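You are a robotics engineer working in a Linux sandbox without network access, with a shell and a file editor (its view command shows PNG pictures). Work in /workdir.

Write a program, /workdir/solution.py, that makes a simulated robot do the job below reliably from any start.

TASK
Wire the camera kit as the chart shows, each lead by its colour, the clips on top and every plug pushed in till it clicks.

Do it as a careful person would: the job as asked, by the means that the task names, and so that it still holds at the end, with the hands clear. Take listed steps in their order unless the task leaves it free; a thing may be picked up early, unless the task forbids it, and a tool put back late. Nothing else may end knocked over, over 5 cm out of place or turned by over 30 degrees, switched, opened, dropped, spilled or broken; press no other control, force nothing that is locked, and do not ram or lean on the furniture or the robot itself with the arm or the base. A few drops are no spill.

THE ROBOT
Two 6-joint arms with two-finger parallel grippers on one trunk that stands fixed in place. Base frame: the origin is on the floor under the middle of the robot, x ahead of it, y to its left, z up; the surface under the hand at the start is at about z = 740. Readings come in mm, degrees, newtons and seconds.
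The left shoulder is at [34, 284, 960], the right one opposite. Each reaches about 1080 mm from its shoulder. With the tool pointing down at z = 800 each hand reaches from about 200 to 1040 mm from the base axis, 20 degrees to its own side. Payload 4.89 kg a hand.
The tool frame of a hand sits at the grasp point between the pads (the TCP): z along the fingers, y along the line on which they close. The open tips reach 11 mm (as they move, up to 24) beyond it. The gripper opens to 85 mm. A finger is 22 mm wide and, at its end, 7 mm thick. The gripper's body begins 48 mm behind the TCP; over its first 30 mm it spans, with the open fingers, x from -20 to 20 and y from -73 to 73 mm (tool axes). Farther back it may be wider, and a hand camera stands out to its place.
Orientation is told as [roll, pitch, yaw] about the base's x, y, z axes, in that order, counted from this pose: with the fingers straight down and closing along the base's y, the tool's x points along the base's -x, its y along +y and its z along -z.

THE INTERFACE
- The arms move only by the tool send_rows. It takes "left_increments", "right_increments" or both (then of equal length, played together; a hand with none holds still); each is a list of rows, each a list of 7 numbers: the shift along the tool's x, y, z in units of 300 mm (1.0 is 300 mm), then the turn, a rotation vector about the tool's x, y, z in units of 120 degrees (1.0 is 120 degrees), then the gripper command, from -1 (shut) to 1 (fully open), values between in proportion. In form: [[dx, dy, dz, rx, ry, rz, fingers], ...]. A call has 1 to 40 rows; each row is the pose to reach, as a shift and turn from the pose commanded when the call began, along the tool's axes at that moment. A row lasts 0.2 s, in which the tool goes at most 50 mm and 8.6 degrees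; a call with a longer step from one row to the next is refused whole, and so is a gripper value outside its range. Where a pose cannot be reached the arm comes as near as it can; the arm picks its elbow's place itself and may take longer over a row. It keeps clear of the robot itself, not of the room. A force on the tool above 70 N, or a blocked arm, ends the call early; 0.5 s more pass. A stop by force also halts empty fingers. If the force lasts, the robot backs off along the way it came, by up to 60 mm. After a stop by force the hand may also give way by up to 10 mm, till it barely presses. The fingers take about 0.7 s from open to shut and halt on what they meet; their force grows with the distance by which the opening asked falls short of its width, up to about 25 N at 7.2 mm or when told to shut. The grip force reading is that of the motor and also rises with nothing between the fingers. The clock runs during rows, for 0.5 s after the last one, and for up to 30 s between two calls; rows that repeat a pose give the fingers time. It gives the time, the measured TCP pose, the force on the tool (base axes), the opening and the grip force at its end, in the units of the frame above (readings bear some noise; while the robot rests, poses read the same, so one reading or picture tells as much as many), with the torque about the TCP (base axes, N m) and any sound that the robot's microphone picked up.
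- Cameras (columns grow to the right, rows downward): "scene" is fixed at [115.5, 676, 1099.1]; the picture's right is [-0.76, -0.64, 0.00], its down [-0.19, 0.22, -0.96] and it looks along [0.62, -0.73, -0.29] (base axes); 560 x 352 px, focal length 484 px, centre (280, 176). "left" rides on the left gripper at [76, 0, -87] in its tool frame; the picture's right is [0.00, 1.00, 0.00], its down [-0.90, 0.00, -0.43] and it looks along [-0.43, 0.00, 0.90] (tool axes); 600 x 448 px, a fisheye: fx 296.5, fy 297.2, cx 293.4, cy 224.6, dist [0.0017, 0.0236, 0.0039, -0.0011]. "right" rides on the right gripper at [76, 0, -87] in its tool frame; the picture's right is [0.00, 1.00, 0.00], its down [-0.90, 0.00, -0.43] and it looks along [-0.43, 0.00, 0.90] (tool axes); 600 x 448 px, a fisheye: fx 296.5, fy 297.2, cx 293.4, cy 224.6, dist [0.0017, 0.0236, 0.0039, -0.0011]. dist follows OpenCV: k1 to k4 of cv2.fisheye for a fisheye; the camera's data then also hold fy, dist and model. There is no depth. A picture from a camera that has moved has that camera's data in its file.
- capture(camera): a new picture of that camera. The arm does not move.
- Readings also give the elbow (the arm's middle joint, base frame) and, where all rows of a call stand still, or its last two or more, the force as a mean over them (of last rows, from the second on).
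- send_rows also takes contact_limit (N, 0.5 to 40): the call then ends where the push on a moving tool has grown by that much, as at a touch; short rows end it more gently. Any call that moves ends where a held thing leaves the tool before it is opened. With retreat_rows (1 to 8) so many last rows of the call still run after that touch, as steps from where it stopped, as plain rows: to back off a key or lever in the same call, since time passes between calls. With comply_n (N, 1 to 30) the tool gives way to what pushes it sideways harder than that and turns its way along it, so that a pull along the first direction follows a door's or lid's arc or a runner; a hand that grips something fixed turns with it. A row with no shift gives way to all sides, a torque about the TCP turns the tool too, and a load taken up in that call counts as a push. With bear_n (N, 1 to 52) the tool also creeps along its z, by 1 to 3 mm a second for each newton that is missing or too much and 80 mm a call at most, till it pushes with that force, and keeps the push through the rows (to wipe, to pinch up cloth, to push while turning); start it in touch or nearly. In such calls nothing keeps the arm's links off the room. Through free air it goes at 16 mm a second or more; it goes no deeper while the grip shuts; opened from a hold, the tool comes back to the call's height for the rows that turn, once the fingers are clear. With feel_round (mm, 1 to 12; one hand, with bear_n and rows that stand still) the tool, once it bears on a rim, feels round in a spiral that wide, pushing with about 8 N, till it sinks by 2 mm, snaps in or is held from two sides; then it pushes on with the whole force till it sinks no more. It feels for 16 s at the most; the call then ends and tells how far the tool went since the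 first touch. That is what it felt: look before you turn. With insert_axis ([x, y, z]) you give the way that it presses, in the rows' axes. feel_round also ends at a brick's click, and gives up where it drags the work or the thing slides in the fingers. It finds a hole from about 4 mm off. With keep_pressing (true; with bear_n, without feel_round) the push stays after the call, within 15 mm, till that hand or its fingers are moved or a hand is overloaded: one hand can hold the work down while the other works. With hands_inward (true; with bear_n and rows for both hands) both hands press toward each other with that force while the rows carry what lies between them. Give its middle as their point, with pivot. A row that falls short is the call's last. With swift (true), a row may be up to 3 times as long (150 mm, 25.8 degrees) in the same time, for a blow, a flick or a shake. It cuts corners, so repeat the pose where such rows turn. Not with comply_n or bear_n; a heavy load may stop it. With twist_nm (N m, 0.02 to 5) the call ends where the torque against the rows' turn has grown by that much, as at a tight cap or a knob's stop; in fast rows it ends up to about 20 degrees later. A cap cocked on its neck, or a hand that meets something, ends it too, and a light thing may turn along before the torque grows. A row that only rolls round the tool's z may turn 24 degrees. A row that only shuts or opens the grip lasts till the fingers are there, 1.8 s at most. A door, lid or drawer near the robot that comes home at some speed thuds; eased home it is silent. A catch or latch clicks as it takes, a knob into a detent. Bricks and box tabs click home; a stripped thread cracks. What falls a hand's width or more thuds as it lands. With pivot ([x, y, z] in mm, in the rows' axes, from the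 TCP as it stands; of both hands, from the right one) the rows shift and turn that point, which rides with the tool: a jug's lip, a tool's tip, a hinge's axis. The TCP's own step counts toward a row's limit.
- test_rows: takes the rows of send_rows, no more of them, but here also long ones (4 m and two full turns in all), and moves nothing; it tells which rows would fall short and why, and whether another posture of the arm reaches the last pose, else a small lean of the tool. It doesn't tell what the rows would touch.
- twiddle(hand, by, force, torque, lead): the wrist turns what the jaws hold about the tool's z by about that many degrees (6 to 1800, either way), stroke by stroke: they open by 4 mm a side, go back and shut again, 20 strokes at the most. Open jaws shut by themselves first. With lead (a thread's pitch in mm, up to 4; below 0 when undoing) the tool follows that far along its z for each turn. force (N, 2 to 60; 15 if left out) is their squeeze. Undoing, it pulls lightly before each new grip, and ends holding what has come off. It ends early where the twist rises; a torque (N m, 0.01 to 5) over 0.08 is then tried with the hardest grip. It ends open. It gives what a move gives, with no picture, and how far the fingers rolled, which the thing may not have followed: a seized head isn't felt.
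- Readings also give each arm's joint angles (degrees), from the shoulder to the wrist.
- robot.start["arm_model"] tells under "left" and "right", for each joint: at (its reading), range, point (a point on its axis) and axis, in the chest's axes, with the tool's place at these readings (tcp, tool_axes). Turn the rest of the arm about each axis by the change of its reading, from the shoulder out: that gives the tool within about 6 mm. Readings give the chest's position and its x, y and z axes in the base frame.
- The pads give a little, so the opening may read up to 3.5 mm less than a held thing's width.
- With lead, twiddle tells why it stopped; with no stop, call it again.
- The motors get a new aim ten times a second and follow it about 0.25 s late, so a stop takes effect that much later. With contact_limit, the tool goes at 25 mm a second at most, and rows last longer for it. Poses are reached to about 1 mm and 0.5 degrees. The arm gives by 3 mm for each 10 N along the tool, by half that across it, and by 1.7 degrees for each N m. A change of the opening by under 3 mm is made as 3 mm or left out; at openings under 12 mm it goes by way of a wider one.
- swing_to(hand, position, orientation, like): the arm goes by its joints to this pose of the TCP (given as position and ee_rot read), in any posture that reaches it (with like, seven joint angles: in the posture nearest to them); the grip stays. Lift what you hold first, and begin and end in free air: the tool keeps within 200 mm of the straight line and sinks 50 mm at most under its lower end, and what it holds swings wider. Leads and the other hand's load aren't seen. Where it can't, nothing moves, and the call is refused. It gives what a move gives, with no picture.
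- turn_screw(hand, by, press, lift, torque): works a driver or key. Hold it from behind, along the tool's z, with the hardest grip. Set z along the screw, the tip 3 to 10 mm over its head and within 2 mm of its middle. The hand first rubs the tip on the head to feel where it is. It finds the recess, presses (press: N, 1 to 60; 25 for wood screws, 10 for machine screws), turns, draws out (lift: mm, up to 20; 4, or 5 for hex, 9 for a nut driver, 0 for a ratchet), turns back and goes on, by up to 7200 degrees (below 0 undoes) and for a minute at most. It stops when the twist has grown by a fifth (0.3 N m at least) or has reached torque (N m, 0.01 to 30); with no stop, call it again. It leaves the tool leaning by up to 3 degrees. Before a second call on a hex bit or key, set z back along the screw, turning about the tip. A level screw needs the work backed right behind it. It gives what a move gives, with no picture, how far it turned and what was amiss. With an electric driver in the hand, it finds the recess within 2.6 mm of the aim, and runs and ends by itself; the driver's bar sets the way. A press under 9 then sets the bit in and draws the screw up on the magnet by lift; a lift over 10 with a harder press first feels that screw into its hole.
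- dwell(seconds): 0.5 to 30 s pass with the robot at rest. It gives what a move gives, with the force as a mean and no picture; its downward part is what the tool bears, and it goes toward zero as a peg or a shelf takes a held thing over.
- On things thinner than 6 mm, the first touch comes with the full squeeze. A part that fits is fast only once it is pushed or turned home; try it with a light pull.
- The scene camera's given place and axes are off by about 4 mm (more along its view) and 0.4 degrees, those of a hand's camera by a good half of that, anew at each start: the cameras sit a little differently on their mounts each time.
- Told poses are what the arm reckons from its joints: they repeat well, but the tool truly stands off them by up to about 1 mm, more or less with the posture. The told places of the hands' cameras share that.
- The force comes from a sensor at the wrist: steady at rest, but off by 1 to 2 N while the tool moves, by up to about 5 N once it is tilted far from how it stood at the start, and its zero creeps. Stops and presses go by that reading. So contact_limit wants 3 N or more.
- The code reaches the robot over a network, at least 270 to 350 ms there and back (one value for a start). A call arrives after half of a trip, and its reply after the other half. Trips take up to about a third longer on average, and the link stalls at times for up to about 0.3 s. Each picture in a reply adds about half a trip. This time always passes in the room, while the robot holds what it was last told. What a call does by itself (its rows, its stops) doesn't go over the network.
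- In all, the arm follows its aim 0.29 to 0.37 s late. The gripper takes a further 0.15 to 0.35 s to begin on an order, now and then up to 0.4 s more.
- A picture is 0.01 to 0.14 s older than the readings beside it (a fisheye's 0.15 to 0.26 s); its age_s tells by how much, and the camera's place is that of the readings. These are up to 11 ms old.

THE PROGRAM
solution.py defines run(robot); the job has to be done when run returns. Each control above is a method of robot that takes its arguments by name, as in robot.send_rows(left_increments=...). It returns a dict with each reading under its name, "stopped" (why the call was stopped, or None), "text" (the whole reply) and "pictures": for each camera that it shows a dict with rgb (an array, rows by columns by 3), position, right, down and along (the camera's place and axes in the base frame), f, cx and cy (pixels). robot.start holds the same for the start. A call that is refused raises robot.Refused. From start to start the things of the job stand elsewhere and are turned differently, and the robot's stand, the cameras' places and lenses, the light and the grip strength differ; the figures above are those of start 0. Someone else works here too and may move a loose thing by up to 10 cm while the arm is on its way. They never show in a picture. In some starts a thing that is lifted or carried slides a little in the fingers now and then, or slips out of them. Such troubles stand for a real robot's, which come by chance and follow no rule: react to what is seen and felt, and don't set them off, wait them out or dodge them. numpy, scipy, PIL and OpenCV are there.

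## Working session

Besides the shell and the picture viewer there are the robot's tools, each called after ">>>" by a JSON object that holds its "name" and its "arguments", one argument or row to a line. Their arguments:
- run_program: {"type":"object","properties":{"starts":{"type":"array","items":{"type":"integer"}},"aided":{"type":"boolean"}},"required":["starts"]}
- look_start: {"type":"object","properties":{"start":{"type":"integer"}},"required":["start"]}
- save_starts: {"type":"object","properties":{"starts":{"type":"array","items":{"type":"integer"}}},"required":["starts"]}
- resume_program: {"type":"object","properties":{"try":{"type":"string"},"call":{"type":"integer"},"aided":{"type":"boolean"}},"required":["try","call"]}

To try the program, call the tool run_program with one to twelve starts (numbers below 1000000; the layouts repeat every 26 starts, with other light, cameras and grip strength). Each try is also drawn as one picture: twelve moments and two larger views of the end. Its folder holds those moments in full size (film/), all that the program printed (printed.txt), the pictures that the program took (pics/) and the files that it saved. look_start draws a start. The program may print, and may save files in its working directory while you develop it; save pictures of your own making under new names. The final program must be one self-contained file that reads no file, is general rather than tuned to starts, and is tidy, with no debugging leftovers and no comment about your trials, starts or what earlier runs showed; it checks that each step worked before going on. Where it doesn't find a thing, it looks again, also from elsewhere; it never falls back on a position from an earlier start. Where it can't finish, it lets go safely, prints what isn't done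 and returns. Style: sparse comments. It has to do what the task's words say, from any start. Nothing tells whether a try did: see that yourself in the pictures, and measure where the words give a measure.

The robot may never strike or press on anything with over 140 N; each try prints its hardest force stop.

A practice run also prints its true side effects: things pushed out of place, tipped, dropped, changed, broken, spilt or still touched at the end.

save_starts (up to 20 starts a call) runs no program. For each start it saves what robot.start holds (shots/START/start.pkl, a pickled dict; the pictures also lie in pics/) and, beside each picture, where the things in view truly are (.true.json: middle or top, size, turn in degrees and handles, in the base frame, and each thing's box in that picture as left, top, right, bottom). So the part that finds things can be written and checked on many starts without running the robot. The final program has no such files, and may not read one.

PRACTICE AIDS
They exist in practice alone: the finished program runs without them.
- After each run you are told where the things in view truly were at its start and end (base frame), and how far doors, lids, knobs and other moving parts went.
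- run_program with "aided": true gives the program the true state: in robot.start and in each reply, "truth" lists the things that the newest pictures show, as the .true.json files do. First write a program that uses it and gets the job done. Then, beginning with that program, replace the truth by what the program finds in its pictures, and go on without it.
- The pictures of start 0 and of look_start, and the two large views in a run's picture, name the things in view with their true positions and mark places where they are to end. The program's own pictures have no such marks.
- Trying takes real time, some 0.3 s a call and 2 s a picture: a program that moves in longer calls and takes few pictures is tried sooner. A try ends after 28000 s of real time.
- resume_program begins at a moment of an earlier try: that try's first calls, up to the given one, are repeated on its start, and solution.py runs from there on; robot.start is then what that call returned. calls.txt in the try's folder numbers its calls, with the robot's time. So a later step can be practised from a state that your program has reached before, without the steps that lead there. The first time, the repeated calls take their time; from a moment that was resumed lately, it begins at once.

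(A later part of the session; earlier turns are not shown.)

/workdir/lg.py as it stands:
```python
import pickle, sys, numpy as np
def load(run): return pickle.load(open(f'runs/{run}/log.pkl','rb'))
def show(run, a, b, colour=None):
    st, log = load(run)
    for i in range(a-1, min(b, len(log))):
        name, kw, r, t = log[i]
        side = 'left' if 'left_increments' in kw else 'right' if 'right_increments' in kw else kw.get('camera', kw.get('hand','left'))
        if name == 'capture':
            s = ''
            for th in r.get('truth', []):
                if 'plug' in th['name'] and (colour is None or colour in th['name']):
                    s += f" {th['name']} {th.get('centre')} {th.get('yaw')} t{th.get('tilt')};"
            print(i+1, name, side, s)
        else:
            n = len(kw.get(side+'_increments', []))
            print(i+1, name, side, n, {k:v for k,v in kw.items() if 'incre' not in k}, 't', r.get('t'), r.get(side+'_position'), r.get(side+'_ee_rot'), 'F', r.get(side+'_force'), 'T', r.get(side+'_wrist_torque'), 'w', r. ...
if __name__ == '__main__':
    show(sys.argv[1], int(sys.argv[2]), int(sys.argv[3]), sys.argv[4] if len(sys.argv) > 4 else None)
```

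View /workdir/v/s.png

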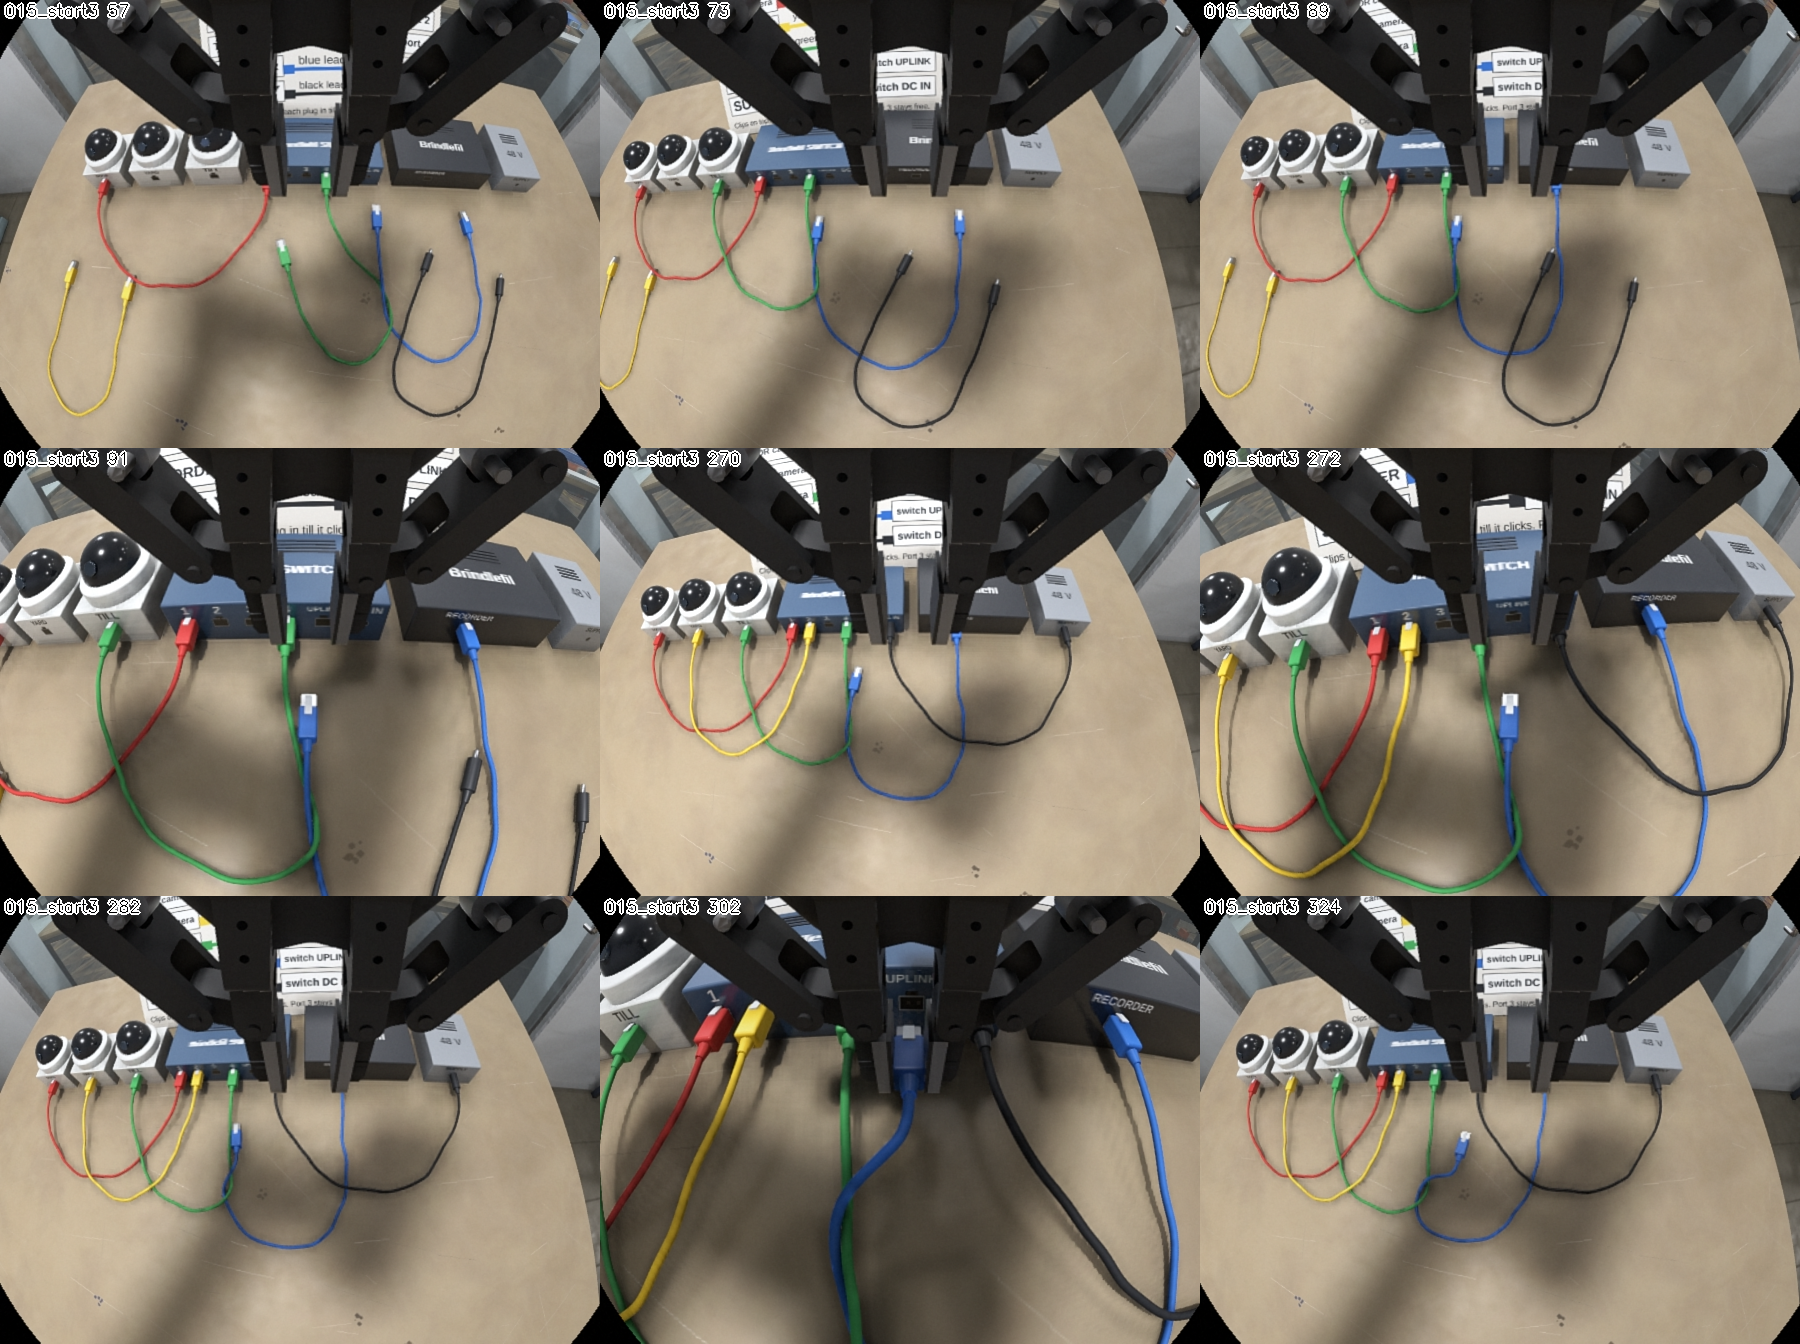

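```bash
cd /workdir && grep -h -B4 -A6 "carry failed" runs/015_start10/say.txt | grep -v order | cut -c1-200; echo ---11; grep "nose\|  in \|home" runs/015_start11/say.txt | cut -c1-150; echo ---12; grep -B3 -A1 "no hold" runs/015_start12/say.txt | grep -v order| cut -c1-170; echo ---13; grep -B2 -A4 "gone" runs/015_start13/say.txt | grep -v order| cut -c1-170; echo ---9; grep -B4 -A4 "pull stopped" runs/015_start9/say.txt | grep -v order| cut -c1-170
```

```text
[57] red 0 [('DOOR', [-166.0, 63.0], 9, 0.87, True)]
[59]   close [-163.8   63.3] 9 0.9 [0. 0.] ('left', 0, -5.0)
[63]   take -0.2 14.1
[64]   carry failed [ 1.1 -2.1 -2.1] 14.1 stopped in row 14 (left hand): the force on the tool changed by as much as was asked; the commanded pose now lies on the row's line, as far along as the tool 
[71] red 1 [('DOOR', [-142.0, 90.0], 8, 0.89, True)]
[73]   close [-141.2   89.9] 9 0.89 [0. 0.] ('left', 0, -5.0)
[77]   take -0.1 14.1
[78]   carry failed [ 1.4 -2.8 -2.1] 14.1 stopped in row 14 (left hand): the force on the tool changed by as much as was asked; the commanded pose now lies on the row's line, as far along as the tool 
[85] red 2 [('DOOR', [-135.0, 101.0], 7, 0.89, True)]
[87]   close [-134.4  100.3] 7 0.9 [0. 0.] ('left', 0, -5.0)
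[91]   take -0.2 14.1
[93]   nose moved [-1.2  0.1  1. ] dip 4.5 match 0.8 socket [0.6 0.6 0. ] 0.98 True 0.64
[95]   in 0 0.9 7.6 [-3.6  0.4  0.9] []
---11
[17]   nose moved [ 0.1 -0.1 -0.6] dip -0.9 match 0.83 socket [-1.7  3.6  0. ] 0.71 True 0.5
[19]   in 0 0.9 6.7 [-4.3  0.6 -2.8] []
[20]   home 0 [13.9 -0.  -0.4] [-23.7   2.9   1.5] ['snap']
[33]   nose moved [-0.6 -0.   0. ] dip -1.3 match 0.78 socket [-2.   3.6  0. ] 0.71 True 0.66
[35]   in 0 0.9 0.6 [-1.   0.4 -0.2] []
[37]   in 0 3 1.4 [-0.6 -0.1 -1.6] []
[39]   in 0 -1.5 0.7 [-1.  -0.6 -0.1] []
[41]   in 2.5 0.9 6.5 [-4.7 -2.7 -2.6] []
[42]   home 0 [13.9  1.6 -0.5] [-23.6   0.4   1.6] ['snap']
[55]   nose moved [-0.4  0.  -0.4] dip -0.4 match 0.77 socket [-2.   2.3  0. ] 0.72 True 0.62
[57]   in 0 0.9 0.7 [-1.2  0.4 -0.5] []
[59]   in 0 3 0.5 [-1.9  0.2 -0.3] []
[61]   in 0 -1.5 0.7 [-1.9 -0.3 -1. ] []
[63]   in 2.5 0.9 6.8 [-3.5 -0.1 -1. ] []
[64]   home 0 [13.5  1.8 -0. ] [-23.7   0.8   3. ] ['snap']
[77]   nose moved [-0.9  0.  -0.4] dip -0.8 match 0.81 socket [-1.8  1.7  0. ] 0.67 True 0.47
[79]   in 0 0.9 0.5 [-1.   0.8 -0.1] []
[81]   in 0 3 0.3 [-0.4  0.4  0.2] []
[83]   in 0 -1.5 0.6 [-0.9  0.4 -0.4] []
[85]   in 2.5 0.9 6.6 [-4.3  0.5 -1.4] []
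[86]   home 0 [13.6  2.  -0.1] [-23.3   2.6   1.8] ['snap']
[101]   nose moved [-0.2 -0.  -0.1] dip -0.3 match 0.72 socket [-2.   1.9  0. ] 0.99 True 0.65
[103]   in 0 0.9 6.7 [-4.   3.2 -1.2] []
[104]   home 0 [14.   0.7  0.1] [-21.7   4.7   2.9] ['snap']
[118]   nose moved [-0.1  0.  -0.9] dip -1.3 match 0.77 socket [0.2 2.8 0. ] 1.0 True 0.5
[120]   in 0 0.9 6.4 [-5.7 -2.1 -0.7] []
[121]   home 0 [12.9  0.3  0.5] [-28.   -5.3   5.1] ['snap']
[134]   nose moved [ 0.2 -0.1 -0.2] dip -0.6 match 0.67 socket [-0.  3.  0.] 1.0 True 0.67
[136]   in 0 0.9 4.0 [-1.1  0.1 -0.3] []
[137]   home 0 [ 9.6  0.2 -0.3] [ 0.2  0.3 -3. ] ['snap']
[149]   nose moved [-0.  -0.1 -0.4] dip -1.2 match 0.72 socket [-0.4  1.9  0. ] 1.0 True 0.75
[151]   in 0 0.9 4.1 [ 0.2  0.3 -0.9] []
[152]   home 0 [ 9.7  0.1 -0.3] [ 1.3  0.3 -1.2] ['snap']
[164]   nose moved [ 0.1 -0.1 -2.5] dip -4.9 match 0.83 socket [-0.3  2.7  0. ] 0.96 True 0.6
[166]   in 0 0.9 6.3 [-5.9  0.3  1.6] []
[167]   home 0 [12.7 -0.1  0.6] [-26.3  -0.7   4.9] ['snap']
[180]   nose moved [-4.5 -0.1 -0.7] dip -1.9 match 0.81 socket [-0.1  0.9  0. ] 0.97 True 0.51
[182]   in 0 0.9 6.6 [-3.5 -0.6  0.8] []
[183]   home 0 [13.3  0.1  0.4] [-21.3  -1.9   2.7] ['snap']
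---12
[95] green 0 [('TILL', [-97.0, 9.0], 1, 0.79, False)]
[97]   close [-95.6  10.8] 3 0.65 [ 94. 236.] None
[97]   pull plan green [-81.  12.] 3 [ 0. 56.] back -15 turn 0 raised True cost 1.07 41
[99]   no hold 9.0 19.9
[103] green 1 [('TILL', [-97.0, 14.0], 3, 0.77, False)]
[105]   close [-95.2  14.2] 0 0.84 [ 20. 243.] None
[105]   pull plan green [-87.  14.] 0 [ 0. 56.] back -8 turn 0 raised True cost 1.16 41
[107]   no hold 11.3 19.9
[111] green 2 [('TILL', [-94.0, 16.0], -2, 0.85, False)]
[113]   close [-92.6  16.6] 1 0.88 [  0. 206.] None
[113]   pull plan green [-93.  17.] 1 [ 0. 48.] back 0 turn 0 raised True cost 0.88 51
[115]   no hold 6.9 19.9
---13
[189] yellow 0 [('port 2', [-120.0, 255.0], 4, 0.79, False)]
[191]   gone
[193] yellow 1 [('port 2', [-121.0, 256.0], 6, 0.76, False)]
[195]   gone
[199] yellow 2 [('port 2', [-152.0, 251.0], 0, 0.0, False)]
[199]   close [-152.1  250.8] 0 0.0 [0. 0.] None
[199]   pull plan yellow [-197.  251.] -2 [-8. 32.] back 45 turn 0 raised False cost 1.67 32
---9
[160]   close [-42.7 -81.4] 41 0.0 [38.  1.] None
[160]   pull plan black [-125. -184.] 69 [ -96. -136.] back 135 turn 0 raised False cost 4.37 40
[162]   cable [-124. -185.] 81 0.88 0
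[166]   take -0.1 3.2
[168]   pull stopped [0.4 0.3 0.1] stopped in row 8 (left hand): the force on the tool changed by as much as was asked; the commanded pose now lies on the row's line, as 
[175] black 1 [('DC IN', [-119.0, -79.0], 71, 0.8, True)]
[178]   close [-119.6  -78.4] 69 0.92 [0. 1.] ('left', 0, -5.0)
[182]   take -0.1 12.8
```

```bash
cd /workdir && python3 rp.py 015_start10:57,71,93 015_start11:33,55,101 015_start13:189,191 015_start9:160; python3 lg.py 015_start10 63 66 | cut -c1-200;  python3 lg.py 015_start9 166 169 | cut -c1-200; grep -A12 "^\[15[0-9]\] black" runs/015_start9/say.txt | head -5 | cut -c1-200
```

```text
63 send_rows left 1 {} t 144.8 [662.5, 107.6, 766.1] [0.0, -5.3, 9.4] F [0.2, 0.5, -0.3] T [-0.05, 0.02, 0.01] w 14.1 None | None
64 send_rows left 21 {'contact_limit': 6} t 157.4 [724.3, 261.9, 899.7] [-0.2, -5.3, 3.1] F [1.1, -2.1, -2.1] T [-0.19, -0.11, 0.04] w 14.1 None | stopped in row 14 (left hand): the force on the tool 
65 send_rows left 1 {} t 158.6 [724.1, 262.8, 899.7] [-0.2, -5.3, 3.1] F [1.3, -2.2, -2.4] T [-0.24, -0.1, 0.06] w 14.1 None | None
66 send_rows left 15 {'contact_limit': 6} t 171.4 [684.9, 133.4, 783.1] [0.4, -4.8, 9.3] F [0.1, 0.5, 0.0] T [-0.06, 0.02, 0.01] w 14.1 None | None
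166 send_rows left 1 {} t 431.7 [756.0, 6.9, 765.3] [-0.1, -0.3, 81.6] F [-0.5, -0.6, 0.4] T [0.05, -0.07, 0.02] w 3.2 None | None
167 send_rows left 6 {'contact_limit': 6} t 434.7 [739.9, -34.3, 775.4] [0.0, 0.2, 81.1] F [-0.7, 0.1, 0.4] T [0.04, -0.08, 0.0] w 2.8 None | None
168 send_rows left 12 {'contact_limit': 6} t 440.7 [699.0, -83.6, 832.1] [0.0, 0.2, 81.1] F [0.4, 0.3, 0.1] T [0.05, -0.12, 0.01] w 2.8 None | stopped in row 8 (left hand): the force on the tool chang
169 send_rows left 3 {} t 442.4 [712.8, -61.7, 832.1] [0.0, -0.1, 81.1] F [-1.0, -0.3, 0.7] T [0.05, -0.14, 0.0] w 2.8 None | None
```

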